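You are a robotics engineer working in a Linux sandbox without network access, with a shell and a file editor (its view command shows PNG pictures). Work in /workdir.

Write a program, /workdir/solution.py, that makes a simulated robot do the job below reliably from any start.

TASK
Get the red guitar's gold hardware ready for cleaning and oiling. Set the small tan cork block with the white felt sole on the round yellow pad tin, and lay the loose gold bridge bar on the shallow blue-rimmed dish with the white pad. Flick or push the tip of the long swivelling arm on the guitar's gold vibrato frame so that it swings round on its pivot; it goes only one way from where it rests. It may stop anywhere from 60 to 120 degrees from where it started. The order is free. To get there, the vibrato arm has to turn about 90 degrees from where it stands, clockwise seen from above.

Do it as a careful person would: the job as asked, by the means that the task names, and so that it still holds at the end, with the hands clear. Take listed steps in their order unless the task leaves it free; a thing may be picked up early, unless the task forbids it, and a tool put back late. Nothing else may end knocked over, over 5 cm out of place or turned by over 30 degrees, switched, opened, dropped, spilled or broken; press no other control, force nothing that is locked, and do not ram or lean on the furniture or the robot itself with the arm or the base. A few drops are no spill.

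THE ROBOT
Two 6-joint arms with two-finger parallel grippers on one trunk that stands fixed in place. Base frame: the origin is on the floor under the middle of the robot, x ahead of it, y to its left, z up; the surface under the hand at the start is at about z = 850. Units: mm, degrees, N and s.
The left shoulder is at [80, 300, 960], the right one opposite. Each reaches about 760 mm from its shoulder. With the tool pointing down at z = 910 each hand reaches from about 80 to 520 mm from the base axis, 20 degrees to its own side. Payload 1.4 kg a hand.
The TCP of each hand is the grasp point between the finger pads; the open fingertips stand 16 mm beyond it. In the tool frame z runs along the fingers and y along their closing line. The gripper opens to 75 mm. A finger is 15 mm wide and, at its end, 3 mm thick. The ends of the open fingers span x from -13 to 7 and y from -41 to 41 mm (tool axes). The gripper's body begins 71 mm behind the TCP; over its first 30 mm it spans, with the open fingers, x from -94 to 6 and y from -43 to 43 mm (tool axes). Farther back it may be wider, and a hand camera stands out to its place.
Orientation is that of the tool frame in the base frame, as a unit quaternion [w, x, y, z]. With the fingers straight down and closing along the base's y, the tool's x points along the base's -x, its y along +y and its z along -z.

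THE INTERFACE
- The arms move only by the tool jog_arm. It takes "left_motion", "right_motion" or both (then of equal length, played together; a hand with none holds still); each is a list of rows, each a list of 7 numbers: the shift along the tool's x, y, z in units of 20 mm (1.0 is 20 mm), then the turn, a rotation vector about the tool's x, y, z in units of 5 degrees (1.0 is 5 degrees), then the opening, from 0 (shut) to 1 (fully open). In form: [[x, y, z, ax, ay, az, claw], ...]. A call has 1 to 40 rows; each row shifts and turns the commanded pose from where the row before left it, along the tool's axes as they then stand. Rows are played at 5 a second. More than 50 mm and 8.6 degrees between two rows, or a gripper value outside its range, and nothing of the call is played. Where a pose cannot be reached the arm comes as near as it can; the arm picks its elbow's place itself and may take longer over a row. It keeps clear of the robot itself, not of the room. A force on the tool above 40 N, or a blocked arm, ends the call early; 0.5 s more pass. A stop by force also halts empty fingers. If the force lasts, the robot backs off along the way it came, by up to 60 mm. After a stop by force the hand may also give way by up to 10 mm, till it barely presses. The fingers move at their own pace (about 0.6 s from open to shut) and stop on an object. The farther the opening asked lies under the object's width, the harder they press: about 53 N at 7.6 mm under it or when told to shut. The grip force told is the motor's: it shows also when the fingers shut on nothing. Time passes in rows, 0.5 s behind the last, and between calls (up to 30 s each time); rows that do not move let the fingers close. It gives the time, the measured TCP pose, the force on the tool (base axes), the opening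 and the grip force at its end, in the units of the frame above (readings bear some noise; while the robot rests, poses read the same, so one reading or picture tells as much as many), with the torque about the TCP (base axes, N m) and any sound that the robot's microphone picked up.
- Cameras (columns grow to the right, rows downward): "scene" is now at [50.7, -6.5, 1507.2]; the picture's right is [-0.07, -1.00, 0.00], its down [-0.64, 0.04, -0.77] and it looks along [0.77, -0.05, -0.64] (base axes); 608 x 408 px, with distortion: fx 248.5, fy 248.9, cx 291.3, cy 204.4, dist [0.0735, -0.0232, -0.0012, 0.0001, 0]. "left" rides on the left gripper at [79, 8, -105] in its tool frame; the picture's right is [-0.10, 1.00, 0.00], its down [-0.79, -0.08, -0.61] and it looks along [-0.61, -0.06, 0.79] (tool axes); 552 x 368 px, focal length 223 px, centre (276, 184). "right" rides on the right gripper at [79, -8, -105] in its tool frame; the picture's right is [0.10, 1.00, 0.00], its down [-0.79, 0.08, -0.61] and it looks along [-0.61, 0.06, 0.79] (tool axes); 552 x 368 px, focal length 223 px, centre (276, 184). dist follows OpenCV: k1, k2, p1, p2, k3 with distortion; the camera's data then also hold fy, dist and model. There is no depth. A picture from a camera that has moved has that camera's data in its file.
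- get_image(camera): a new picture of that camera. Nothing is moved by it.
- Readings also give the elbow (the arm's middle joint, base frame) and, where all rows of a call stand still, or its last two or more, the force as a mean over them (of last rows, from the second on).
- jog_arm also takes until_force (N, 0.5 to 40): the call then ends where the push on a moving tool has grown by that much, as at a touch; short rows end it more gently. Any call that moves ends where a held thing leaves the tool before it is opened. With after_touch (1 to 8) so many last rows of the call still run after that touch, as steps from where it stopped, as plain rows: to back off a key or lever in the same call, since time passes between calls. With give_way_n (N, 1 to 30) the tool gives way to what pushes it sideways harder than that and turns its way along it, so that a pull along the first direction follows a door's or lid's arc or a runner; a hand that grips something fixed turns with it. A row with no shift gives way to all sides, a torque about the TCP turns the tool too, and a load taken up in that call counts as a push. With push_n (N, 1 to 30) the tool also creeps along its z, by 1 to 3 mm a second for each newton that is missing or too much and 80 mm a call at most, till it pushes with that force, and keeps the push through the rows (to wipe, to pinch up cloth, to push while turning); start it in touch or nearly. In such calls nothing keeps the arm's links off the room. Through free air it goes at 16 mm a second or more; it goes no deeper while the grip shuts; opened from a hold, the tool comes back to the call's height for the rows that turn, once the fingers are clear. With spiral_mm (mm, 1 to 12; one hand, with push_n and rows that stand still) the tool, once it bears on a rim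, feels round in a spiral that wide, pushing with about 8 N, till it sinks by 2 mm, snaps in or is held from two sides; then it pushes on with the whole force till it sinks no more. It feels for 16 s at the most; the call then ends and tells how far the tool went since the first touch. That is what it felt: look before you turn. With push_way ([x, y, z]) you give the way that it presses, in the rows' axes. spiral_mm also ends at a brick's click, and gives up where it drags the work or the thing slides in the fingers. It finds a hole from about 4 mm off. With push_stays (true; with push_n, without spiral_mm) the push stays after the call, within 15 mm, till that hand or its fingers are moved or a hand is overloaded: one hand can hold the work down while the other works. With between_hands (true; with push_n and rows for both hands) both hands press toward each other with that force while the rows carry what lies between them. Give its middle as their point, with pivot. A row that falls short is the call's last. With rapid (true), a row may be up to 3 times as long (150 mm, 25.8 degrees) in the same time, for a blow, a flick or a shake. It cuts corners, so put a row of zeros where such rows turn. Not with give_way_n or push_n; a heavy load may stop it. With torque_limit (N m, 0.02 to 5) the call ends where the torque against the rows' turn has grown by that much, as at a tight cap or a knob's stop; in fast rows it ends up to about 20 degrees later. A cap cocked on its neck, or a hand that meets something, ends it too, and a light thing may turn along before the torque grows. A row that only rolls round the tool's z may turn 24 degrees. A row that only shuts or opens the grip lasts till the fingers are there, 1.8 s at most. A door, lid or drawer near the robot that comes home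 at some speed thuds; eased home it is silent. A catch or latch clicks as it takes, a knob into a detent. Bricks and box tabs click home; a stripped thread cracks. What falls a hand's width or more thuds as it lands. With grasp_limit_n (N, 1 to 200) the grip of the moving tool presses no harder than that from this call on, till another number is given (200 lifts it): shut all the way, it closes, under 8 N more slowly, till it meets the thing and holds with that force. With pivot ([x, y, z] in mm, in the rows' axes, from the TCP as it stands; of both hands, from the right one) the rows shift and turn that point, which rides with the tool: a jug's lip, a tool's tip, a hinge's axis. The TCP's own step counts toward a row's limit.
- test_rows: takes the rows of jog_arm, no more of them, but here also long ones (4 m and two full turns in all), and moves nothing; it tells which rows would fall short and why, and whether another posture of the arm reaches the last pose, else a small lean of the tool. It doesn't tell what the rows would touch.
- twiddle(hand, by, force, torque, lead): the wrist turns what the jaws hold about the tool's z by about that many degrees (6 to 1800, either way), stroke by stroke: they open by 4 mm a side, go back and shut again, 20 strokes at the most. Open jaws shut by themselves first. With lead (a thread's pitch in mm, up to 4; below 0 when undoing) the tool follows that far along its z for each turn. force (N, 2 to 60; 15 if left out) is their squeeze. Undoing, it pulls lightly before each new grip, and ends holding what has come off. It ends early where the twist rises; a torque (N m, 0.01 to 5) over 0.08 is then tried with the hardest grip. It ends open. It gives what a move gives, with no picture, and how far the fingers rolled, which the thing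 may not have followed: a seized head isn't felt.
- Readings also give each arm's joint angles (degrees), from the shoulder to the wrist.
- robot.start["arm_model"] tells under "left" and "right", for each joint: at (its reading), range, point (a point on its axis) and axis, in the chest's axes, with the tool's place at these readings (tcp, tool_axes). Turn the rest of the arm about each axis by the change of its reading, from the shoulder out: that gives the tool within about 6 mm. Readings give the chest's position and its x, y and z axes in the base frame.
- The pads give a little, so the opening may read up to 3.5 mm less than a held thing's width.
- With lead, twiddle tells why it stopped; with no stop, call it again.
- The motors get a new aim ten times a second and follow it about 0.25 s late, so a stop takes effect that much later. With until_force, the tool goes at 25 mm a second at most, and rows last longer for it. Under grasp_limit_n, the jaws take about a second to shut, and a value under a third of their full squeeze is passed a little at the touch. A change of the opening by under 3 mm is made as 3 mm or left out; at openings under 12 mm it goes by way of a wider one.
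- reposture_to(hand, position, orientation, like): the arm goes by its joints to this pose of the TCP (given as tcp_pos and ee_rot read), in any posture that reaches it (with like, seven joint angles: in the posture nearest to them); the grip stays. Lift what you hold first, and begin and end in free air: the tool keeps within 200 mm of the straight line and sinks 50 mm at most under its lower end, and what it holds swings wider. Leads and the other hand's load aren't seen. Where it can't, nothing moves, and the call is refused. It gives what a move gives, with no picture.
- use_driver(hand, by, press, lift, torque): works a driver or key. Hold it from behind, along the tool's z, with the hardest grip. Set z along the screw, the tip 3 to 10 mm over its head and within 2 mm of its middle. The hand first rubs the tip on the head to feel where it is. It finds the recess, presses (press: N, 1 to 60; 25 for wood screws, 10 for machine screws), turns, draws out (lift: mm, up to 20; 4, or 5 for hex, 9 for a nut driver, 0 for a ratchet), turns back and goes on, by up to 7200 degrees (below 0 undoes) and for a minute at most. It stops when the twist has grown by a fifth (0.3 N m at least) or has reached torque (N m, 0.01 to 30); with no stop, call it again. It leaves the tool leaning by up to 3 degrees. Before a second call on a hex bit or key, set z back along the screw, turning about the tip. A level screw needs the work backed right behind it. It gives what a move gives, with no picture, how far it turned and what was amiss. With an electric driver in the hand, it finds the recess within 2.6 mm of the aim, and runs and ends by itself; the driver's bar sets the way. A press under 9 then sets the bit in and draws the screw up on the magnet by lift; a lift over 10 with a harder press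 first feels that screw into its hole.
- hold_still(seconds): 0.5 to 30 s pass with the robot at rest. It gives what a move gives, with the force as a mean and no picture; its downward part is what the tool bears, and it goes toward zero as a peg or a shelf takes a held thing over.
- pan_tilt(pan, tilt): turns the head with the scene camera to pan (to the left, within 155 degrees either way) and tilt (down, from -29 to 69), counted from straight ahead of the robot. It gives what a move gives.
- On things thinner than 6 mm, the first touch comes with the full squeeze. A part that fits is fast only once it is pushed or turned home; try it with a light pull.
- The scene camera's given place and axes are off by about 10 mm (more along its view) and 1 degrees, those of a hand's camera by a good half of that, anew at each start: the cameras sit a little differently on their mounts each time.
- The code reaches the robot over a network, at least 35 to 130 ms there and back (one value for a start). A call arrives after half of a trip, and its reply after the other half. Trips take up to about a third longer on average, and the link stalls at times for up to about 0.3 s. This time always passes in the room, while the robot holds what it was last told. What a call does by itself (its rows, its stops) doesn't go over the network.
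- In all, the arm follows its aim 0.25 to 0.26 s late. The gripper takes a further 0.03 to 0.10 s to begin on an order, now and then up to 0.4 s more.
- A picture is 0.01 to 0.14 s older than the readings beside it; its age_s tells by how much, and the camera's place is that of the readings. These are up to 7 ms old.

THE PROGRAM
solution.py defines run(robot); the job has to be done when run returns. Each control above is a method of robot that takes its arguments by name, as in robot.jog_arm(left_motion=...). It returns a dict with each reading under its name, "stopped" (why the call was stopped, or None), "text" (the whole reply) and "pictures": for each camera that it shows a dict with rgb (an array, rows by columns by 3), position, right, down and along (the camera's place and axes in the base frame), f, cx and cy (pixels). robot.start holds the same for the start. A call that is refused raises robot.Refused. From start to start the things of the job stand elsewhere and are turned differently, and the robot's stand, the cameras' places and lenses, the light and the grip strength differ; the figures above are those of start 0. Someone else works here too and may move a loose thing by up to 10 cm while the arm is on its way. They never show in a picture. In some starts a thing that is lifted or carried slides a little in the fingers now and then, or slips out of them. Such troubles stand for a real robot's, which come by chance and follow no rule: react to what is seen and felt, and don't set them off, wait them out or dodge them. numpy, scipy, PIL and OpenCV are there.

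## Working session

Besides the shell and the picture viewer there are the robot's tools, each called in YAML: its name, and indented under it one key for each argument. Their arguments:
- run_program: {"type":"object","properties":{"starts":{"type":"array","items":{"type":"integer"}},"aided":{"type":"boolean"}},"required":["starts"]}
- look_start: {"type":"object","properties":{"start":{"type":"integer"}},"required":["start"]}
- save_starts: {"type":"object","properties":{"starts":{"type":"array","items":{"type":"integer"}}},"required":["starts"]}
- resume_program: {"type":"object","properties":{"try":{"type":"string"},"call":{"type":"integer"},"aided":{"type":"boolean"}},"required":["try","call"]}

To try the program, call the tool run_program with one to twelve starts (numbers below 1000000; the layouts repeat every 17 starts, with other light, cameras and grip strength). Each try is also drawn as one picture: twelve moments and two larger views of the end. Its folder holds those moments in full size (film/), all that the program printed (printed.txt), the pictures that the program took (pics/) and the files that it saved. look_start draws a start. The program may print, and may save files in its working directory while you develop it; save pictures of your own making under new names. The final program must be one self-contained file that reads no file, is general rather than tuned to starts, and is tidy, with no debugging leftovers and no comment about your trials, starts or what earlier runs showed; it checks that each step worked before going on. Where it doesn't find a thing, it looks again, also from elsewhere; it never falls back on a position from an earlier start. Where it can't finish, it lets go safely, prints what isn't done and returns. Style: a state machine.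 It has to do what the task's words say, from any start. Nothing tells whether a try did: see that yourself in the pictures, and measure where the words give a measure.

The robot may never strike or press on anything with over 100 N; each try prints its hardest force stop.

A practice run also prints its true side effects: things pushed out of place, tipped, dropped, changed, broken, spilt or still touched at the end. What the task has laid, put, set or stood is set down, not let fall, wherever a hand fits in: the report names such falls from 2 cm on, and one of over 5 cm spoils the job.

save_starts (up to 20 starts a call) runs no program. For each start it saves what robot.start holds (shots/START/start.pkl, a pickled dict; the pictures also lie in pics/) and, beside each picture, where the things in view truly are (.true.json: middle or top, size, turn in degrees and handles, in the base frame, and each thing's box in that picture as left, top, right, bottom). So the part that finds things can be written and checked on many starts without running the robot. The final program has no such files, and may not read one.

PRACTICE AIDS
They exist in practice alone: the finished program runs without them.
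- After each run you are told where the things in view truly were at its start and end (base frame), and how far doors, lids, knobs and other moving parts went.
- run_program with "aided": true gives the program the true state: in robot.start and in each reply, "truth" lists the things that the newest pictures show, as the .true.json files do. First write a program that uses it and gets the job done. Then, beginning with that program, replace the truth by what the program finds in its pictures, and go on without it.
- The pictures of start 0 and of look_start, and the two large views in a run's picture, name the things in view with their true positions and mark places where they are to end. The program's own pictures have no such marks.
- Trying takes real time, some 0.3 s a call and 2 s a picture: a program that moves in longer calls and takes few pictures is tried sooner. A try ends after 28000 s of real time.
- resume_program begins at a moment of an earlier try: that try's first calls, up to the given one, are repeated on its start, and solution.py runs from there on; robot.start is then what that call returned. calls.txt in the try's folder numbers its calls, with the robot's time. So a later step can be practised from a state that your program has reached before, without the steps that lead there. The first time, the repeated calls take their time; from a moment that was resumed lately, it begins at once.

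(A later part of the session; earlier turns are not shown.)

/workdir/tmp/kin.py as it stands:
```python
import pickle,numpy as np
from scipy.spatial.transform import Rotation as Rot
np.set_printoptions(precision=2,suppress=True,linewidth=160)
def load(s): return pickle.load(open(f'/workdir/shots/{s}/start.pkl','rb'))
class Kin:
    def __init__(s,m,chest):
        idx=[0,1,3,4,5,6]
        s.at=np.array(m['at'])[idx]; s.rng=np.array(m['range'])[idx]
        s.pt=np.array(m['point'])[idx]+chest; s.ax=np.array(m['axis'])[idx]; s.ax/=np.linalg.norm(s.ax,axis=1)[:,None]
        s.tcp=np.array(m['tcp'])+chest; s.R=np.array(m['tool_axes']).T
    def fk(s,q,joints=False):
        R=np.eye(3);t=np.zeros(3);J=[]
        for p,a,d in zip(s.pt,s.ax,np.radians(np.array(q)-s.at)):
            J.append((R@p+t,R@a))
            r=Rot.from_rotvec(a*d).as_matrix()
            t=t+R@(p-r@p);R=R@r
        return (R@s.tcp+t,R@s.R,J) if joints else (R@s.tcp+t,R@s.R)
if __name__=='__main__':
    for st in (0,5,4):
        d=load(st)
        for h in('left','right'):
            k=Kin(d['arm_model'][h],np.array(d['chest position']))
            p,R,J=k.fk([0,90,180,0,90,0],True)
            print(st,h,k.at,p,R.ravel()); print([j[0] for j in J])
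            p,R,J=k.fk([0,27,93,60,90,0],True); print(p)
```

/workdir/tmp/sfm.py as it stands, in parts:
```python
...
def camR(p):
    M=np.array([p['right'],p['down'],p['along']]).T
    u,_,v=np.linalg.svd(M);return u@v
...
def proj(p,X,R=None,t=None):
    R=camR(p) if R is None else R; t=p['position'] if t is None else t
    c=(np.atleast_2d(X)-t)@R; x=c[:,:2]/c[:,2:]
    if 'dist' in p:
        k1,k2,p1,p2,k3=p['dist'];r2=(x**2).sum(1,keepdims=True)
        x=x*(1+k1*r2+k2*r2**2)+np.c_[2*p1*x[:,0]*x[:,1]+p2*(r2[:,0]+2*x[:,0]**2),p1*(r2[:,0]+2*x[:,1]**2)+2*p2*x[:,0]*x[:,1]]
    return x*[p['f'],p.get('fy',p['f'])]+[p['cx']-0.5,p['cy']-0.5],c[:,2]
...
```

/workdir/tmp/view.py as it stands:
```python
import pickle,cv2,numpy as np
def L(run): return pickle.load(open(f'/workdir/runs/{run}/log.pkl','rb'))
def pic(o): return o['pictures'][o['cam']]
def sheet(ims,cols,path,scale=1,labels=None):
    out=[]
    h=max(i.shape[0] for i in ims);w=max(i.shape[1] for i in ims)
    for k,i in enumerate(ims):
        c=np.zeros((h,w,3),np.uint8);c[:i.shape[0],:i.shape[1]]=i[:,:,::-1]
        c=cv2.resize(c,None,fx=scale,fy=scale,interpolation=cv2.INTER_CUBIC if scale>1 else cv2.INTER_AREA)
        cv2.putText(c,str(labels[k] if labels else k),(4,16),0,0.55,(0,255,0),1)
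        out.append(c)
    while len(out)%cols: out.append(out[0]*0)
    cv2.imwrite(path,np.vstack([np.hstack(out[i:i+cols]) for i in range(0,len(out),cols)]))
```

```bash
cd /workdir/tmp
cat > fitm.py <<'EOF'
from sfm import *
from lib0 import quat2R
from kin import Kin,load
import sys
def data(run,h):
    l=L(run);P,cnt=pickle.load(open(f'../runs/{run}/sfm.pkl','rb'))[:2]
    st=load(int(run.split('start')[1])%17);K=Kin(st['arm_model'][h],np.array(st['chest position']))
    out=[]
    for i,o in enumerate(l):
        if o['cam']!=h or cnt[i]<35: continue
        if (run,i) in [('006_start3',k) for k in (36,37,38)]+[('006_start8',k) for k in (43,44)]: continue
        q=np.array(o['read'][h+'_joint angles'])[[0,1,3,4,5,6]]
        p,R,J=K.fk(q,True);Rc=camR(pic(o));tc=pic(o)['position']
        dR=P[i][0]@Rc.T
        out.append(dict(i=i,q=q,p=p,R=R,J=J,w=Rot.from_matrix(dR).as_rotvec(),v=P[i][1]+dR@(p-tc)-p,tc=tc,n=cnt[i],F=o['read'][h+'_force']))
    return out
def cols(d,mode):
    C=[];S=[]
    for (pt,ax) in d['J']: C.append(np.r_[ax,np.cross(ax,d['p']-pt)]);S.append(0.05)
    for a in d['R'].T: C.append(np.r_[a,np.cross(a,d['p']-d['tc'])]);S.append(0.012)
    for a in d['R'].T: C.append(np.r_[0,0,0,a]);S.append(4)
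    for a in np.eye(3): C.append(np.r_[0,0,0,a]);S.append(3)
    for a in np.eye(3): C.append(np.r_[a,np.cross(a,d['p']-[550,100,850])]);S.append(0.01)
    if 'sag' in mode:
        J=d['J'];com=[(J[1][0]+J[2][0])/2,(J[2][0]+J[3][0])/2,d['p']+d['R']@[-44,0,-150]];m=[1.0,1.0,1.2]
        for j in (1,2,3,4):
            tau=sum(m[k]*np.cross(com[k]-J[j][0],[0,0,-1])@J[j][1] for k in range(min(j-1,2),3))/300
            C.append(tau*np.r_[J[j][1],np.cross(J[j][1],d['p']-J[j][0])]);S.append(0.02)
    if 'free' in mode:
        for (pt,ax) in d['J']: C.append(np.r_[0,0,0,np.cross(ax,d['p']-pt)]);S.append(0.05)
    return np.array(C).T,np.array(S)
if __name__=='__main__':
  for run in ('004_start7','006_start0','006_start3','006_start8'):
    for h in ('right','left'):
        D=data(run,h)
        for mode in ('','sag','free','free sag'):
            A=np.vstack([cols(d,mode)[0] for d in D]);S=cols(D[0],mode)[1];b=np.concatenate([np.r_[d['w'],d['v']] for d in D])
            W=np.tile([1/0.003]*3+[1/1.]*3,len(D))
            x=np.linalg.lstsq(np.vstack([A*W[:,None],np.diag(1/S)]),np.r_[b*W,S*0],rcond=None)[0]
            r=(b-A@x).reshape(-1,6)
            print(run[4:],h[0],len(D),f'{mode:9s}','rms %.2f deg'%np.degrees(np.sqrt((r[:,:3]**2).mean())),np.sqrt((r[:,3:]**2).mean(0)),'off',np.degrees(x[:6]),'x',np.degrees(x[18:]))
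EOF
python3 fitm.py
```

```text
start7 r 19           rms 0.14 deg [0.62 1.5  0.79] off [-0.51  0.43 -1.01  4.29  0.18  0.63] x []
start7 r 19 sag       rms 0.10 deg [0.69 1.43 0.67] off [-0.5  -0.36 -0.82  4.24  0.27  0.63] x [0.16 0.03 1.28 0.23]
start7 r 19 free      rms 0.14 deg [0.58 1.38 0.78] off [-0.57  0.78 -0.01  2.86  0.21  0.62] x [-0.03 -0.24 -1.04  1.83 -0.31  0.81]
start7 r 19 free sag  rms 0.10 deg [0.71 1.35 0.71] off [-0.57  0.45  0.25  2.72  0.27  0.59] x [ 0.12 -0.2   1.56  0.25 -0.02 -0.58 -0.78  1.69 -0.38  0.79]
start7 l 20           rms 0.15 deg [0.8  1.29 1.  ] off [-0.45  0.06 -0.08  1.92 -0.44  0.14] x []
start7 l 20 sag       rms 0.12 deg [0.64 1.03 0.55] off [-0.38 -0.99 -1.33  2.3  -0.37  0.14] x [0.24 0.8  0.45 0.26]
start7 l 20 free      rms 0.14 deg [0.49 0.9  0.56] off [-0.47  0.32 -0.11  1.63 -0.32  0.06] x [-0.12  0.02 -0.41  1.33 -0.74  0.64]
start7 l 20 free sag  rms 0.11 deg [0.57 0.89 0.51] off [-0.42 -0.1  -0.38  1.4  -0.33  0.09] x [ 0.11  0.31  1.01  0.28 -0.12 -0.19 -0.47  1.31 -0.62  0.67]
start0 r 13           rms 0.10 deg [0.74 1.37 0.65] off [-0.13  0.13  0.49 -0.39 -0.95 -3.15] x []
start0 r 13 sag       rms 0.10 deg [0.62 1.33 0.42] off [-0.14 -0.74  0.09 -0.22 -0.88 -3.12] x [ 0.16  0.41  0.09 -0.1 ]
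start0 r 13 free      rms 0.10 deg [0.6  1.3  0.42] off [-0.11 -0.12  0.29 -0.16 -0.94 -3.01] x [-0.14  0.06  0.47  0.02 -0.49 -2.23]
start0 r 13 free sag  rms 0.10 deg [0.63 1.29 0.35] off [-0.16 -0.42  0.11 -0.21 -0.89 -3.02] x [ 0.1   0.18  0.21 -0.09 -0.09 -0.12  0.41  0.09 -0.54 -2.24]
start0 l 19           rms 0.10 deg [0.54 1.14 0.7 ] off [ 0.07  0.53 -0.21  0.84  1.39  1.  ] x []
start0 l 19 sag       rms 0.08 deg [0.49 1.07 0.61] off [ 0.07 -0.27 -0.65  0.74  1.34  0.98] x [0.14 0.49 0.56 0.12]
start0 l 19 free      rms 0.11 deg [0.48 1.05 0.58] off [-0.1   0.36  0.13  0.53  1.37  0.94] x [ 0.22  0.11 -0.12  0.29  0.05 -0.27]
start0 l 19 free sag  rms 0.08 deg [0.49 1.05 0.62] off [-0.07 -0.2  -0.35  0.33  1.31  0.94] x [ 0.15  0.5   0.51  0.13  0.2  -0.13 -0.28  0.4   0.12 -0.23]
start3 r 17           rms 0.13 deg [0.72 1.3  0.65] off [ 0.02 -0.23  0.56 -1.39 -0.36  1.36] x []
start3 r 17 sag       rms 0.09 deg [0.75 1.26 0.61] off [ 0.03 -0.96  1.19 -1.62 -0.26  1.33] x [ 0.14 -0.23  1.2   0.29]
start3 r 17 free      rms 0.13 deg [0.73 1.3  0.61] off [ 0.13 -0.22  0.09 -0.86 -0.4   1.39] x [-0.01  0.08  0.39 -0.56  0.68 -0.09]
start3 r 17 free sag  rms 0.09 deg [0.74 1.26 0.56] off [ 0.08 -0.67  0.27 -0.97 -0.32  1.33] x [ 0.16 -0.17  1.08  0.27  0.04 -0.3   0.64 -0.6   0.56 -0.06]
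start3 l 18           rms 0.15 deg [0.66 1.22 0.7 ] off [-1.15  0.59 -0.03  3.93 -1.12 -0.57] x []
start3 l 18 sag       rms 0.11 deg [0.68 1.15 0.66] off [-1.13  0.39 -1.16  3.45 -1.25 -0.59] x [-0.02  0.78  2.22  0.03]
start3 l 18 free      rms 0.15 deg [0.68 1.2  0.71] off [-1.31  1.1   0.68  2.75 -1.15 -0.62] x [ 0.16 -0.47 -0.89  1.18 -0.14 -0.38]
start3 l 18 free sag  rms 0.10 deg [0.69 1.14 0.69] off [-1.19  0.45 -0.7   2.18 -1.27 -0.58] x [ 0.06  1.28  1.6   0.03  0.09 -0.35 -1.49  1.39  0.04 -0.35]
start8 r 16           rms 0.12 deg [0.92 1.05 0.61] off [-1.03  0.59  0.08  0.7  -2.01  0.11] x []
start8 r 16 sag       rms 0.08 deg [0.86 1.06 0.61] off [-0.99  0.14 -0.6   0.54 -1.79  0.1 ] x [0.07 0.48 1.03 0.14]
start8 r 16 free      rms 0.12 deg [0.84 1.05 0.57] off [-0.84  0.52  0.21  0.62 -2.02  0.23] x [-0.05  0.11 -0.19  0.22  0.81 -1.34]
start8 r 16 free sag  rms 0.08 deg [0.79 1.08 0.58] off [-0.8   0.17 -0.48  0.27 -1.81  0.2 ] x [ 0.03  0.63  1.04  0.11 -0.07  0.18 -0.47  0.29  0.72 -1.4 ]
start8 l 19           rms 0.12 deg [0.78 1.34 1.01] off [-0.16  0.45 -0.72 -2.27 -0.64  2.74] x []
start8 l 19 sag       rms 0.11 deg [0.66 1.29 0.77] off [-0.18 -0.66  1.37 -2.6  -0.68  2.73] x [ 0.21 -0.96  1.09  0.24]
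start8 l 19 free      rms 0.12 deg [0.61 1.28 1.01] off [-0.05 -0.3  -0.81 -1.57 -0.63  2.82] x [-0.16  0.72  0.21 -0.55 -0.06 -1.38]
start8 l 19 free sag  rms 0.11 deg [0.6  1.27 0.76] off [-0.01 -0.64  0.45 -1.54 -0.66  2.84] x [ 0.22 -1.11  1.25  0.24 -0.13 -0.02  1.06 -0.92  0.27 -1.28]
```

```bash
cd /workdir/tmp
python3 - <<'EOF'
import pickle,json,cv2,numpy as np
from view import *
from sfm import proj
rows=[]
for s in (0,2,5,7,10,11,13,14):
    p=pickle.load(open(f'../shots/{s}/start.pkl','rb'))['pictures']['scene']
    T=json.load(open(f'../shots/{s}/pics/000_scene.true.json'))['things']
    r=[]
    for t in T[:5]:
        u,v=proj(p,t['centre'])[0][0].astype(int)
        r.append(cv2.resize(p['rgb'][v-26:v+26,u-26:u+26],None,fx=3,fy=3,interpolation=cv2.INTER_CUBIC))
    rows.append(np.vstack(r))
a=np.hstack(rows)
r=[]
for run,names in (('006_start0',0),('006_start3',0),('006_start8',0),('004_start7',0)):
    l=L(run);P,cnt=pickle.load(open(f'../runs/{run}/sfm.pkl','rb'))[:2]
    c=[]
    for i,o in enumerate(l):
        if o['cam']=='scene' or cnt[i]<20: continue
        t=[t for t in o['truth'] if t['name']=='gold guitar bridge']
        if not t: continue
        uv,z=proj(pic(o),t[0]['centre'],*P[i]);u,v=uv[0]
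        if z[0]>0 and 40<u<510 and 30<v<150: c.append((z[0],cv2.getRectSubPix(pic(o)['rgb'],(156,156),(float(u),float(v)))))
    c.sort(key=lambda x:x[0]);r+=[x[1] for x in c[:4]]
r+=[r[0]*0]*(16-len(r))
cv2.imwrite('a.png',np.vstack([a,np.hstack(r[:8]),np.hstack(r[8:16])])[:,:,::-1])
EOF
```

```text
(no output)
```

View /workdir/tmp/a.png

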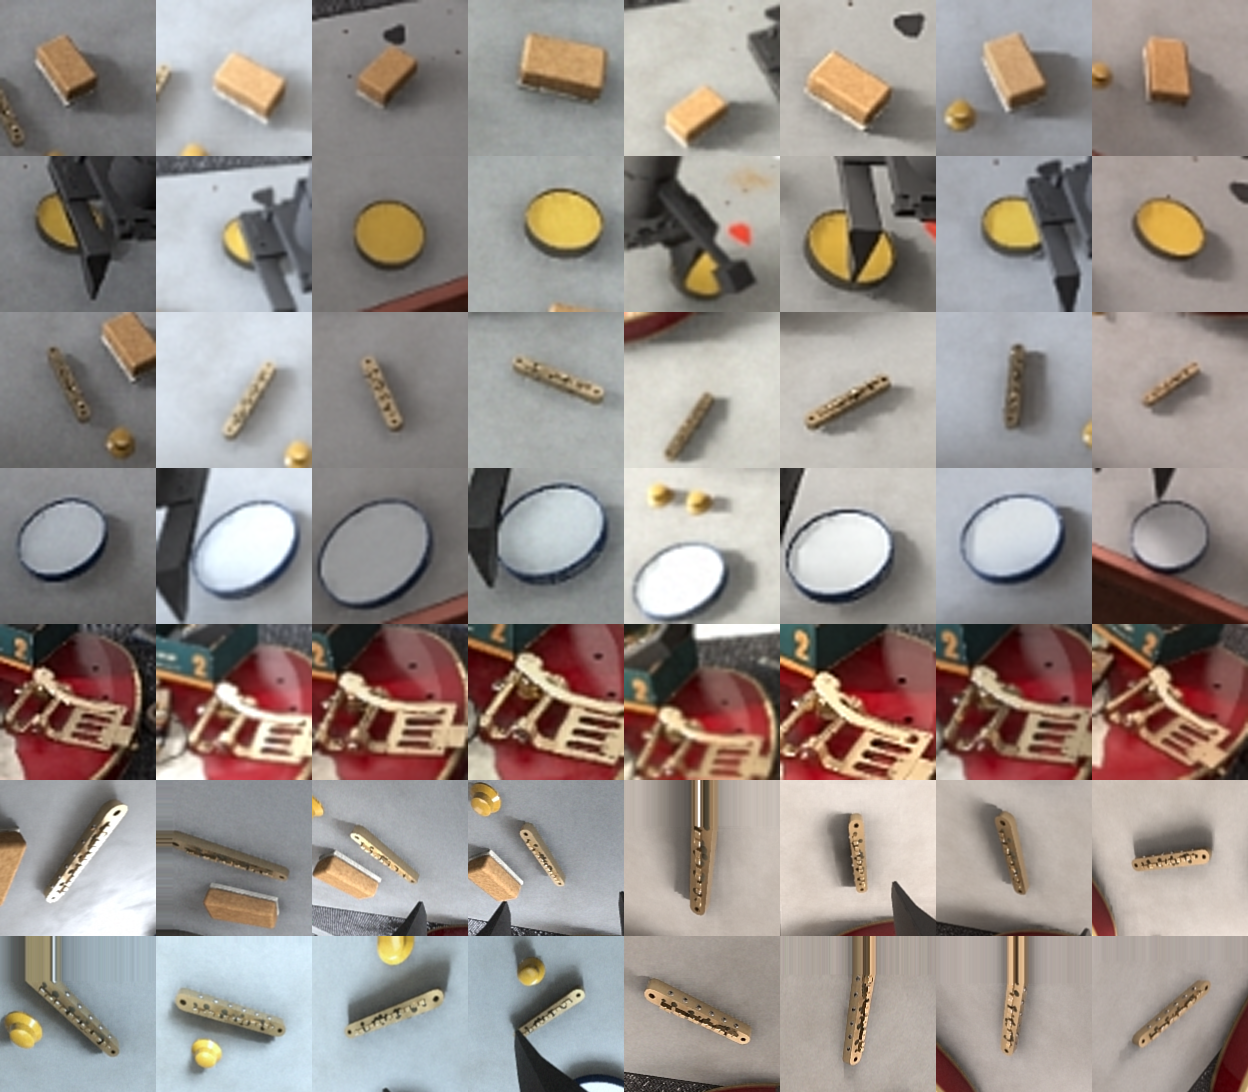

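```bash
cd /workdir; ls; ls tmp runs; cat tmp/lib0.py
```

```text
pics
runs
shots
solution.py
start0
tmp
runs:
002_start7
003_start7
004_start7
005_start7
006_start0
006_start3
006_start8
007_start8
m8

tmp:
a.png
all.png
fitm.py
grip.py
kin.py
lib0.py
merge.py
poses.txt
rect.py
s0.png
s0.txt
s3.txt
s7.png
s7z.png
s8.txt
sfm.py
view.py
import pickle, numpy as np
from scipy.spatial.transform import Rotation as Rot
np.set_printoptions(precision=1,suppress=True,linewidth=160)
def quat2R(q): return Rot.from_quat([q[1],q[2],q[3],q[0]]).as_matrix()
DOWN=np.diag([-1.,1,-1])
def Rz(a): return Rot.from_euler('z',a,degrees=True).as_matrix()
def Ry(a): return Rot.from_euler('y',a,degrees=True).as_matrix()
def Rx(a): return Rot.from_euler('x',a,degrees=True).as_matrix()
def ori(yaw,pitch=90,roll=0): return Rz(yaw)@Ry(pitch-90)@DOWN@Rz(roll)
LOG=[];VERB=False
class Arm:
    def __init__(s,robot,h):
        s.r=robot;s.h=h;s.last=robot.start
        s.p=np.array(robot.start[h+'_tcp_pos'],float);s.R=quat2R(robot.start[h+'_ee_rot']);s.g=1.0
    def rows(s,p,R,g=None,step=40,astep=8):
        g=s.g if g is None else g
        p=np.array(p,float)
        rv=Rot.from_matrix(s.R.T@R).as_rotvec()
        n=int(max(1,np.ceil(np.linalg.norm(p-s.p)/step),np.ceil(np.degrees(np.linalg.norm(rv))/astep)))
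        rows=[];Rc=s.R
        for i in range(n):
            rows.append(list(Rc.T@(p-s.p)/n/20)+list(np.degrees(rv)/n/5)+[g])
            Rc=Rc@Rot.from_rotvec(rv/n).as_matrix()
        return [[float(x) for x in r] for r in rows]
    def move(s,p,R=None,g=None,step=40,astep=8,**k):
        R=s.R if R is None else R
        rows=s.rows(p,R,g,step,astep)
        for i in range(0,len(rows),40):
            o=s.r.jog_arm(**{s.h+'_motion':rows[i:i+40]},**k)
        s.p=np.array(p,float);s.R=R;s.g=s.g if g is None else g;s.last=o
        s.rep(o);return o
    def rep(s,o):
        m=np.array(o[s.h+'_tcp_pos']);Rm=quat2R(o[s.h+'_ee_rot'])
        if VERB: print(s.h[0],'t',o['time_s'],'cmd',s.p,'err',m-s.p,'rot',np.degrees(Rot.from_matrix(Rm@s.R.T).as_rotvec()),'F',o[s.h+'_force'],'q',o[s.h+'_joint angles'],'w',o[s.h+'_gripper_width'],o['stopped'] or '')
def snap(robot,cam,tag=''):
    o=robot.get_image(camera=cam); o=dict(o);o['tag']=tag;o['cam']=cam; LOG.append(o); return o
def dump(): pickle.dump(LOG,open('log.pkl','wb'))
def ik(h,p,R):
    base=np.array([60,300 if h=='left' else -300,960.])
    W=np.array(p)-R@np.array([43.7,0,166.6])-base
    a=np.arctan2(W[1],W[0]); Rl=Rz(-np.degrees(a))@R
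    z=Rl[:,2]; side=np.arcsin(z[1]); pitch=np.arctan2(-z[2],z[0])
    x0=np.array([-np.sin(pitch),0,-np.cos(pitch)])
    roll=np.arctan2(Rl[:,0]@np.cross(z,x0),Rl[:,0]@x0)
    r=np.hypot(W[0],W[1])-20-74*np.cos(pitch); hh=W[2]+74*np.sin(pitch)
    d=np.hypot(r,hh); c=(d*d-264**2-252.3**2)/(2*264*252.3)
    if abs(c)>1: return None
    e=np.arccos(c); up=np.arctan2(hh,r)+np.arctan2(252.3*np.sin(e),264+252.3*np.cos(e))
    q2=90-np.degrees(up); q3=np.degrees(e)+13.76; q4=np.degrees(pitch)-(q2-90)-q3
    return np.array([np.degrees(a),q2,q3,q4,90+np.degrees(side),np.degrees(roll)])
def ok(h,p,R,m=0):
    q=ik(h,p,R)
    return q is not None and q[2]>22+m and abs(q[3])<84-m and abs(q[4]-90)<84-m and abs(q[5])<114-m
def brief(o): print('   |', ' ; '.join(l for l in o['text'].split('\n') if not l.startswith(('left_','right_','chest','head','time_s','right joints allow','left joints allow'))))
def path_ok(arm,p,R,n=12):
    rv=Rot.from_matrix(arm.R.T@R).as_rotvec()
    return all(ok(arm.h,arm.p+(np.array(p)-arm.p)*t,arm.R@Rot.from_rotvec(rv*t).as_matrix()) for t in np.linspace(0,1,n)[1:])
def snap2(robot,arm,cam=None,tag=''):
    o=snap(robot,cam or arm.h,tag); o['read']={k:v for k,v in arm.last.items() if k not in('pictures','truth')}; o['cmd']=(arm.p.copy(),arm.R.copy()); return o
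def go(arm,p,R,g=None,**k):
    if not path_ok(arm,p,R): return False
    o=arm.move(p,R,g,**k)
    if 'reach' in o['text'] or o['stopped']: brief(o)
    return True
```

```bash
cd /workdir; cat tmp/view.py tmp/sfm.py tmp/fitm.py tmp/rect.py tmp/kin.py
```

```text
import pickle,cv2,numpy as np
def L(run): return pickle.load(open(f'/workdir/runs/{run}/log.pkl','rb'))
def pic(o): return o['pictures'][o['cam']]
def sheet(ims,cols,path,scale=1,labels=None):
    out=[]
    h=max(i.shape[0] for i in ims);w=max(i.shape[1] for i in ims)
    for k,i in enumerate(ims):
        c=np.zeros((h,w,3),np.uint8);c[:i.shape[0],:i.shape[1]]=i[:,:,::-1]
        c=cv2.resize(c,None,fx=scale,fy=scale,interpolation=cv2.INTER_CUBIC if scale>1 else cv2.INTER_AREA)
        cv2.putText(c,str(labels[k] if labels else k),(4,16),0,0.55,(0,255,0),1)
        out.append(c)
    while len(out)%cols: out.append(out[0]*0)
    cv2.imwrite(path,np.vstack([np.hstack(out[i:i+cols]) for i in range(0,len(out),cols)]))
import sys,pickle,numpy as np,cv2,itertools
from view import *
from scipy.spatial.transform import Rotation as Rot
from scipy.optimize import least_squares
from scipy.sparse import lil_matrix
np.set_printoptions(precision=1,suppress=True,linewidth=170)
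def camR(p):
    M=np.array([p['right'],p['down'],p['along']]).T
    u,_,v=np.linalg.svd(M);return u@v
def norm(p,uv):
    uv=np.asarray(uv,float).reshape(-1,1,2)
    K=np.array([[p['f'],0,p['cx']-0.5],[0,p.get('fy',p['f']),p['cy']-0.5],[0,0,1]])
    return cv2.undistortPoints(uv,K,np.array(p.get('dist',np.zeros(5)),float)).reshape(-1,2)
def proj(p,X,R=None,t=None):
    R=camR(p) if R is None else R; t=p['position'] if t is None else t
    c=(np.atleast_2d(X)-t)@R; x=c[:,:2]/c[:,2:]
    if 'dist' in p:
        k1,k2,p1,p2,k3=p['dist'];r2=(x**2).sum(1,keepdims=True)
        x=x*(1+k1*r2+k2*r2**2)+np.c_[2*p1*x[:,0]*x[:,1]+p2*(r2[:,0]+2*x[:,0]**2),p1*(r2[:,0]+2*x[:,1]**2)+2*p2*x[:,0]*x[:,1]]
    return x*[p['f'],p.get('fy',p['f'])]+[p['cx']-0.5,p['cy']-0.5],c[:,2]
def handmask(cam):
    m=np.full((368,552),255,np.uint8)
    P=np.array([[60,290],[205,150],[220,155],[205,275],[270,280],[320,300],[320,160],[345,160],[450,290],[400,368],[100,368]])
    if cam=='left': P=np.c_[552-P[:,0]+8,P[:,1]+3]
    cv2.fillPoly(m,[P.astype(np.int32)],0);return cv2.erode(m,np.ones((13,13),np.uint8))
def anchors(o):
    p=pic(o);hsv=cv2.cvtColor(p['rgb'],cv2.COLOR_RGB2HSV).astype(int)
    out=[]
    m=((hsv[...,0]>14)&(hsv[...,0]<32)&(hsv[...,1]>100)&(hsv[...,2]>70)).astype(np.uint8)
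    n,lab,st,cen=cv2.connectedComponentsWithStats(m)
    hm=handmask(o['cam']) if o['cam']!='scene' else np.full(m.shape,255)
    return [(cen[i],st[i,4]) for i in range(1,n) if st[i,4]>15 and hm[lab==i].min()>0 and st[i,0]>0 and st[i,1]>0 and st[i,0]+st[i,2]<m.shape[1] and st[i,1]+st[i,3]<m.shape[0]]
def tracks(l,idx):
    sift=cv2.SIFT_create(2500,contrastThreshold=0.025);F={}
    for i in idx:
        p=pic(l[i]);g=cv2.resize(cv2.cvtColor(p['rgb'],cv2.COLOR_RGB2GRAY),None,fx=2,fy=2,interpolation=cv2.INTER_CUBIC)
        m=None if l[i]['cam']=='scene' else cv2.resize(handmask(l[i]['cam']),None,fx=2,fy=2)
        k,d=sift.detectAndCompute(g,m); uv=(np.array([a.pt for a in k])-0.25+0.5)/2-0.5
        d=np.sqrt(d/d.sum(1,keepdims=True)).astype(np.float32)
        F[i]=(uv,norm(p,uv),d)
    par={}
    def find(a):
        while par.setdefault(a,a)!=a: a=par[a]
        return a
    for i,j in itertools.combinations(idx,2):
        if l[i]['cam']==l[j]['cam']=='scene': continue
        S=F[i][2]@F[j][2].T; a=S.argmax(1); b=S.argmax(0); s=np.partition(S,-2,1)[:,-2:]
        g=np.where((b[a]==np.arange(len(a)))&((1-s[:,1])<0.6*(1-s[:,0])))[0]
        if len(g)<10: continue
        E,inl=cv2.findEssentialMat(F[i][1][g],F[j][1][a[g]],np.eye(3),cv2.RANSAC,0.999,1.0/223)
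        if E is None or inl.sum()<10: continue
        g=g[inl.ravel()>0]
        ri=np.c_[F[i][1][g],np.ones(len(g))]@camR(pic(l[i])).T; rj=np.c_[F[j][1][a[g]],np.ones(len(g))]@camR(pic(l[j])).T
        ri/=np.linalg.norm(ri,axis=1)[:,None];rj/=np.linalg.norm(rj,axis=1)[:,None]
        bb=pic(l[j])['position']-pic(l[i])['position'];bb=bb/np.linalg.norm(bb)
        good=np.abs(np.cross(ri,rj)@bb)<0.15
        for k in g[good]: par[find((i,k))]=find((j,a[k]))
    T={}
    for a in list(par): T.setdefault(find(a),[]).append(a)
    return [[(i,F[i][1][k]) for i,k in t] for t in T.values() if len(t)>=3 and len({i for i,k in t})==len(t)]
def tri(obs,P):
    A=np.zeros((3,3));b=np.zeros(3)
    for i,x in obs:
        R,t=P[i];d=R@np.r_[x,1];d/=np.linalg.norm(d);M=np.eye(3)-np.outer(d,d);A+=M;b+=M@t
    return np.linalg.solve(A+1e-9*np.eye(3),b),np.linalg.eigvalsh(A)[0]
def ba(P0,P,T,X,anc,scale,iters=15):
    ids=sorted(P);ci={i:k for k,i in enumerate(ids)};nc=len(ids)
    R=np.array([P[i][0] for i in ids]);t=np.array([P[i][1] for i in ids]);X=np.array(X)
    oc=np.array([ci[i] for tr in T for i,x in tr]+[ci[i] for i,x,Y in anc]);op=np.array([k for k,tr in enumerate(T) for _ in tr]+[-1]*len(anc))
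    ox=np.array([x for tr in T for i,x in tr]+[x for i,x,Y in anc]);AY=np.array([Y for i,x,Y in anc]).reshape(-1,3);no=len(oc)-len(anc)
    for it in range(iters):
        Y=np.r_[X[op[:no]],AY];d=Y-t[oc];c=np.einsum('ni,nij->nj',d,R[oc]);z=np.maximum(c[:,2],10)
        r=(c[:,:2]/z[:,None]-ox)*223;e=np.linalg.norm(r,axis=1);w=1/(1+(e/scale)**2);w[c[:,2]<10]=0
        Jc=np.zeros((len(oc),2,3));Jc[:,0,0]=Jc[:,1,1]=223/z;Jc[:,:,2]=-223*c[:,:2]/z[:,None]**2
        JX=Jc@R[oc].transpose(0,2,1);Jr=np.cross(JX,d[:,None,:]);JC=np.concatenate([Jr,-JX],2)
        H=np.zeros((nc,6,6));g=np.zeros((nc,6));np.add.at(H,oc,w[:,None,None]*JC.transpose(0,2,1)@JC);np.add.at(g,oc,w[:,None]*np.einsum('nki,nk->ni',JC,r))
        W0=np.r_[[1/0.1**2]*3,[1/30.**2]*3]
            H[k]+=np.diag(W0);g[k]+=W0*np.r_[Rot.from_matrix(R[k]@P0[i][0].T).as_rotvec(),t[k]-P0[i][1]]
        V=np.tile(np.eye(3)*1e-5,(len(X),1,1));gv=np.zeros((len(X),3));np.add.at(V,op[:no],(w[:,None,None]*JX.transpose(0,2,1)@JX)[:no]);np.add.at(gv,op[:no],(w[:,None]*np.einsum('nki,nk->ni',JX,r))[:no])
        B=np.zeros((len(X),nc,6,3));B[op[:no],oc[:no]]=(w[:,None,None]*JC.transpose(0,2,1)@JX)[:no];B=B.reshape(len(X),nc*6,3)
        Vi=np.linalg.inv(V);BV=B@Vi
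        import scipy.linalg as sl
        S=sl.block_diag(*H)-BV.transpose(1,0,2).reshape(nc*6,-1)@B.transpose(1,0,2).reshape(nc*6,-1).T
        dc=-np.linalg.solve(S,g.ravel()-np.einsum('pij,pj->i',BV,gv));dX=-np.einsum('pij,pj->pi',Vi,gv+np.einsum('pij,i->pj',B,dc));dc=dc.reshape(nc,6)
        R=Rot.from_rotvec(dc[:,:3]).as_matrix()@R;t=t+dc[:,3:];X=X+np.clip(dX,-100,100)
    cnt=np.bincount(oc,e<1.5,nc)
    print('scale',scale,'med',np.median(e[:no]),'anch',np.median(e[no:]) if len(anc) else 0,len(anc),(e[no:]<2).sum())
    return {i:(R[k],t[k]) for k,i in enumerate(ids)},X,dict(zip(ids,cnt))
def run(name):
    l=L(name);idx=list(range(len(l)))
    T=tracks(l,idx);P0={i:(camR(pic(l[i])),pic(l[i])['position']) for i in idx};P=dict(P0)
    print(len(T),'tracks')
    known={}
    for o in l:
        for t in o['truth']:
            if t['name']=='gold control knob': known[tuple(t['centre'])]=(np.array(t['centre'])+[0,0,-1],11)
    det={i:anchors(l[i]) for i in idx}
    anc=[]
    for scale in (15,6,3,2,1.2,0.8,0.8):
        XT=[(tri(t,P),t) for t in T];XT=[(x,t) for (x,e),t in XT if e>0.005 and all((x-P[i][1])@P[i][0][:,2]>40 for i,_ in t)]
        P,X,cnt=ba(P0,P,[t for x,t in XT],[x for x,t in XT],anc,scale)
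        anc=[]
        for i in idx:
            kn=list(known.values())+[(np.array(t['centre'])+[0,0,3.5],28) for t in l[i]['truth'] if t['name']=='oil pad tin']
            for Y,rad in kn:
                uv,z=proj(pic(l[i]),Y,*P[i])
                if z[0]<30: continue
                A=np.pi*(rad*pic(l[i])['f']/z[0])**2
                c=[(np.linalg.norm(c-uv[0]),c) for c,a in det[i] if 0.3*A<a<2*A]
                if c:
                    d,c=min(c,key=lambda a:a[0])
                    if d<4+2*scale: anc.append((i,norm(pic(l[i]),c)[0],Y))
    pickle.dump((P,cnt,X,[t for x,t in XT]),open(f'/workdir/runs/{name}/sfm.pkl','wb'))
    return l,P0,P,cnt
if __name__=='__main__':
    l,P0,P,cnt=run(sys.argv[1])
    from lib0 import quat2R
    for i in P:
        o=l[i];dR=P[i][0]@P0[i][0].T;h=o['cam']
        if h=='scene':
            print(i,h,cnt[i],np.degrees(Rot.from_matrix(dR).as_rotvec()),P[i][1]-P0[i][1]);continue
        tcp=np.array(o['read'][h+'_tcp_pos']);Rt=quat2R(o['read'][h+'_ee_rot']);rv=np.degrees(Rot.from_matrix(dR).as_rotvec())
        print(i,h[0],int(cnt[i]),'rot',rv,'tool',Rt.T@rv,'dTCP',P[i][1]+dR@(tcp-P0[i][1])-tcp,'q',np.array(o['read'][h+'_joint angles'])[[0,1,3,4,5,6]].round())
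from sfm import *
from lib0 import quat2R
from kin import Kin,load
import sys
def data(run,h):
    l=L(run);P,cnt=pickle.load(open(f'../runs/{run}/sfm.pkl','rb'))[:2]
    st=load(int(run.split('start')[1])%17);K=Kin(st['arm_model'][h],np.array(st['chest position']))
    out=[]
    for i,o in enumerate(l):
        if o['cam']!=h or cnt[i]<35: continue
        if (run,i) in [('006_start3',k) for k in (36,37,38)]+[('006_start8',k) for k in (43,44)]: continue
        q=np.array(o['read'][h+'_joint angles'])[[0,1,3,4,5,6]]
        p,R,J=K.fk(q,True);Rc=camR(pic(o));tc=pic(o)['position']
        dR=P[i][0]@Rc.T
        out.append(dict(i=i,q=q,p=p,R=R,J=J,w=Rot.from_matrix(dR).as_rotvec(),v=P[i][1]+dR@(p-tc)-p,tc=tc,n=cnt[i],F=o['read'][h+'_force']))
    return out
def cols(d,mode):
    C=[];S=[]
    for (pt,ax) in d['J']: C.append(np.r_[ax,np.cross(ax,d['p']-pt)]);S.append(0.05)
    for a in d['R'].T: C.append(np.r_[a,np.cross(a,d['p']-d['tc'])]);S.append(0.012)
    for a in d['R'].T: C.append(np.r_[0,0,0,a]);S.append(4)
    for a in np.eye(3): C.append(np.r_[0,0,0,a]);S.append(3)
    for a in np.eye(3): C.append(np.r_[a,np.cross(a,d['p']-[550,100,850])]);S.append(0.01)
    if 'sag' in mode:
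        J=d['J'];com=[(J[1][0]+J[2][0])/2,(J[2][0]+J[3][0])/2,d['p']+d['R']@[-44,0,-150]];m=[1.0,1.0,1.2]
        for j in (1,2,3,4):
            tau=sum(m[k]*np.cross(com[k]-J[j][0],[0,0,-1])@J[j][1] for k in range(min(j-1,2),3))/300
            C.append(tau*np.r_[J[j][1],np.cross(J[j][1],d['p']-J[j][0])]);S.append(0.02)
    if 'free' in mode:
        for (pt,ax) in d['J']: C.append(np.r_[0,0,0,np.cross(ax,d['p']-pt)]);S.append(0.05)
    return np.array(C).T,np.array(S)
if __name__=='__main__':
  for run in ('004_start7','006_start0','006_start3','006_start8'):
    for h in ('right','left'):
        D=data(run,h)
        for mode in ('','sag','free','free sag'):
            A=np.vstack([cols(d,mode)[0] for d in D]);S=cols(D[0],mode)[1];b=np.concatenate([np.r_[d['w'],d['v']] for d in D])
            W=np.tile([1/0.003]*3+[1/1.]*3,len(D))
            x=np.linalg.lstsq(np.vstack([A*W[:,None],np.diag(1/S)]),np.r_[b*W,S*0],rcond=None)[0]
            r=(b-A@x).reshape(-1,6)
            print(run[4:],h[0],len(D),f'{mode:9s}','rms %.2f deg'%np.degrees(np.sqrt((r[:,:3]**2).mean())),np.sqrt((r[:,3:]**2).mean(0)),'off',np.degrees(x[:6]),'x',np.degrees(x[18:]))
from sfm import *
def rect(p,pose,z,x0=900,y0=70,W=200,H=170,s=4):
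    V,U=np.meshgrid(np.arange(W*s)/s,np.arange(H*s)/s)
    X=np.c_[(x0-U).ravel(),(y0-V).ravel(),np.full(U.size,z)]
    uv,_=proj(p,X,*pose);uv=uv.reshape(*U.shape,2).astype(np.float32)
    im=cv2.remap(p['rgb'],uv[...,0],uv[...,1],cv2.INTER_CUBIC)
    for g in range(0,W,20): im[::5,g*s]=(0,255,255);cv2.putText(im,str(y0-g),(g*s+2,H*s-4),0,0.4,(255,255,0))
    for g in range(0,H,20): im[g*s,::5]=(0,255,255);cv2.putText(im,str(x0-g),(2,g*s+12),0,0.4,(255,255,0))
    for X in ([855,6],[781,-56]): cv2.circle(im,((y0-X[1])*s,(x0-X[0])*s),3,(0,0,255),-1)
    return im
if __name__=='__main__':
    l=L('004_start7');P=pickle.load(open('../runs/004_start7/sfm.pkl','rb'))[0]
    sheet([rect(pic(l[i]),P[i],z) for i,z in((27,944),(57,944),(27,904),(57,904))],2,'a.png')
import pickle,numpy as np
from scipy.spatial.transform import Rotation as Rot
np.set_printoptions(precision=2,suppress=True,linewidth=160)
def load(s): return pickle.load(open(f'/workdir/shots/{s}/start.pkl','rb'))
class Kin:
    def __init__(s,m,chest):
        idx=[0,1,3,4,5,6]
        s.at=np.array(m['at'])[idx]; s.rng=np.array(m['range'])[idx]
        s.pt=np.array(m['point'])[idx]+chest; s.ax=np.array(m['axis'])[idx]; s.ax/=np.linalg.norm(s.ax,axis=1)[:,None]
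        s.tcp=np.array(m['tcp'])+chest; s.R=np.array(m['tool_axes']).T
    def fk(s,q,joints=False):
        R=np.eye(3);t=np.zeros(3);J=[]
        for p,a,d in zip(s.pt,s.ax,np.radians(np.array(q)-s.at)):
            J.append((R@p+t,R@a))
            r=Rot.from_rotvec(a*d).as_matrix()
            t=t+R@(p-r@p);R=R@r
        return (R@s.tcp+t,R@s.R,J) if joints else (R@s.tcp+t,R@s.R)
if __name__=='__main__':
    for st in (0,5,4):
        d=load(st)
        for h in('left','right'):
            k=Kin(d['arm_model'][h],np.array(d['chest position']))
            p,R,J=k.fk([0,90,180,0,90,0],True)
            print(st,h,k.at,p,R.ravel()); print([j[0] for j in J])
            p,R,J=k.fk([0,27,93,60,90,0],True); print(p)
```

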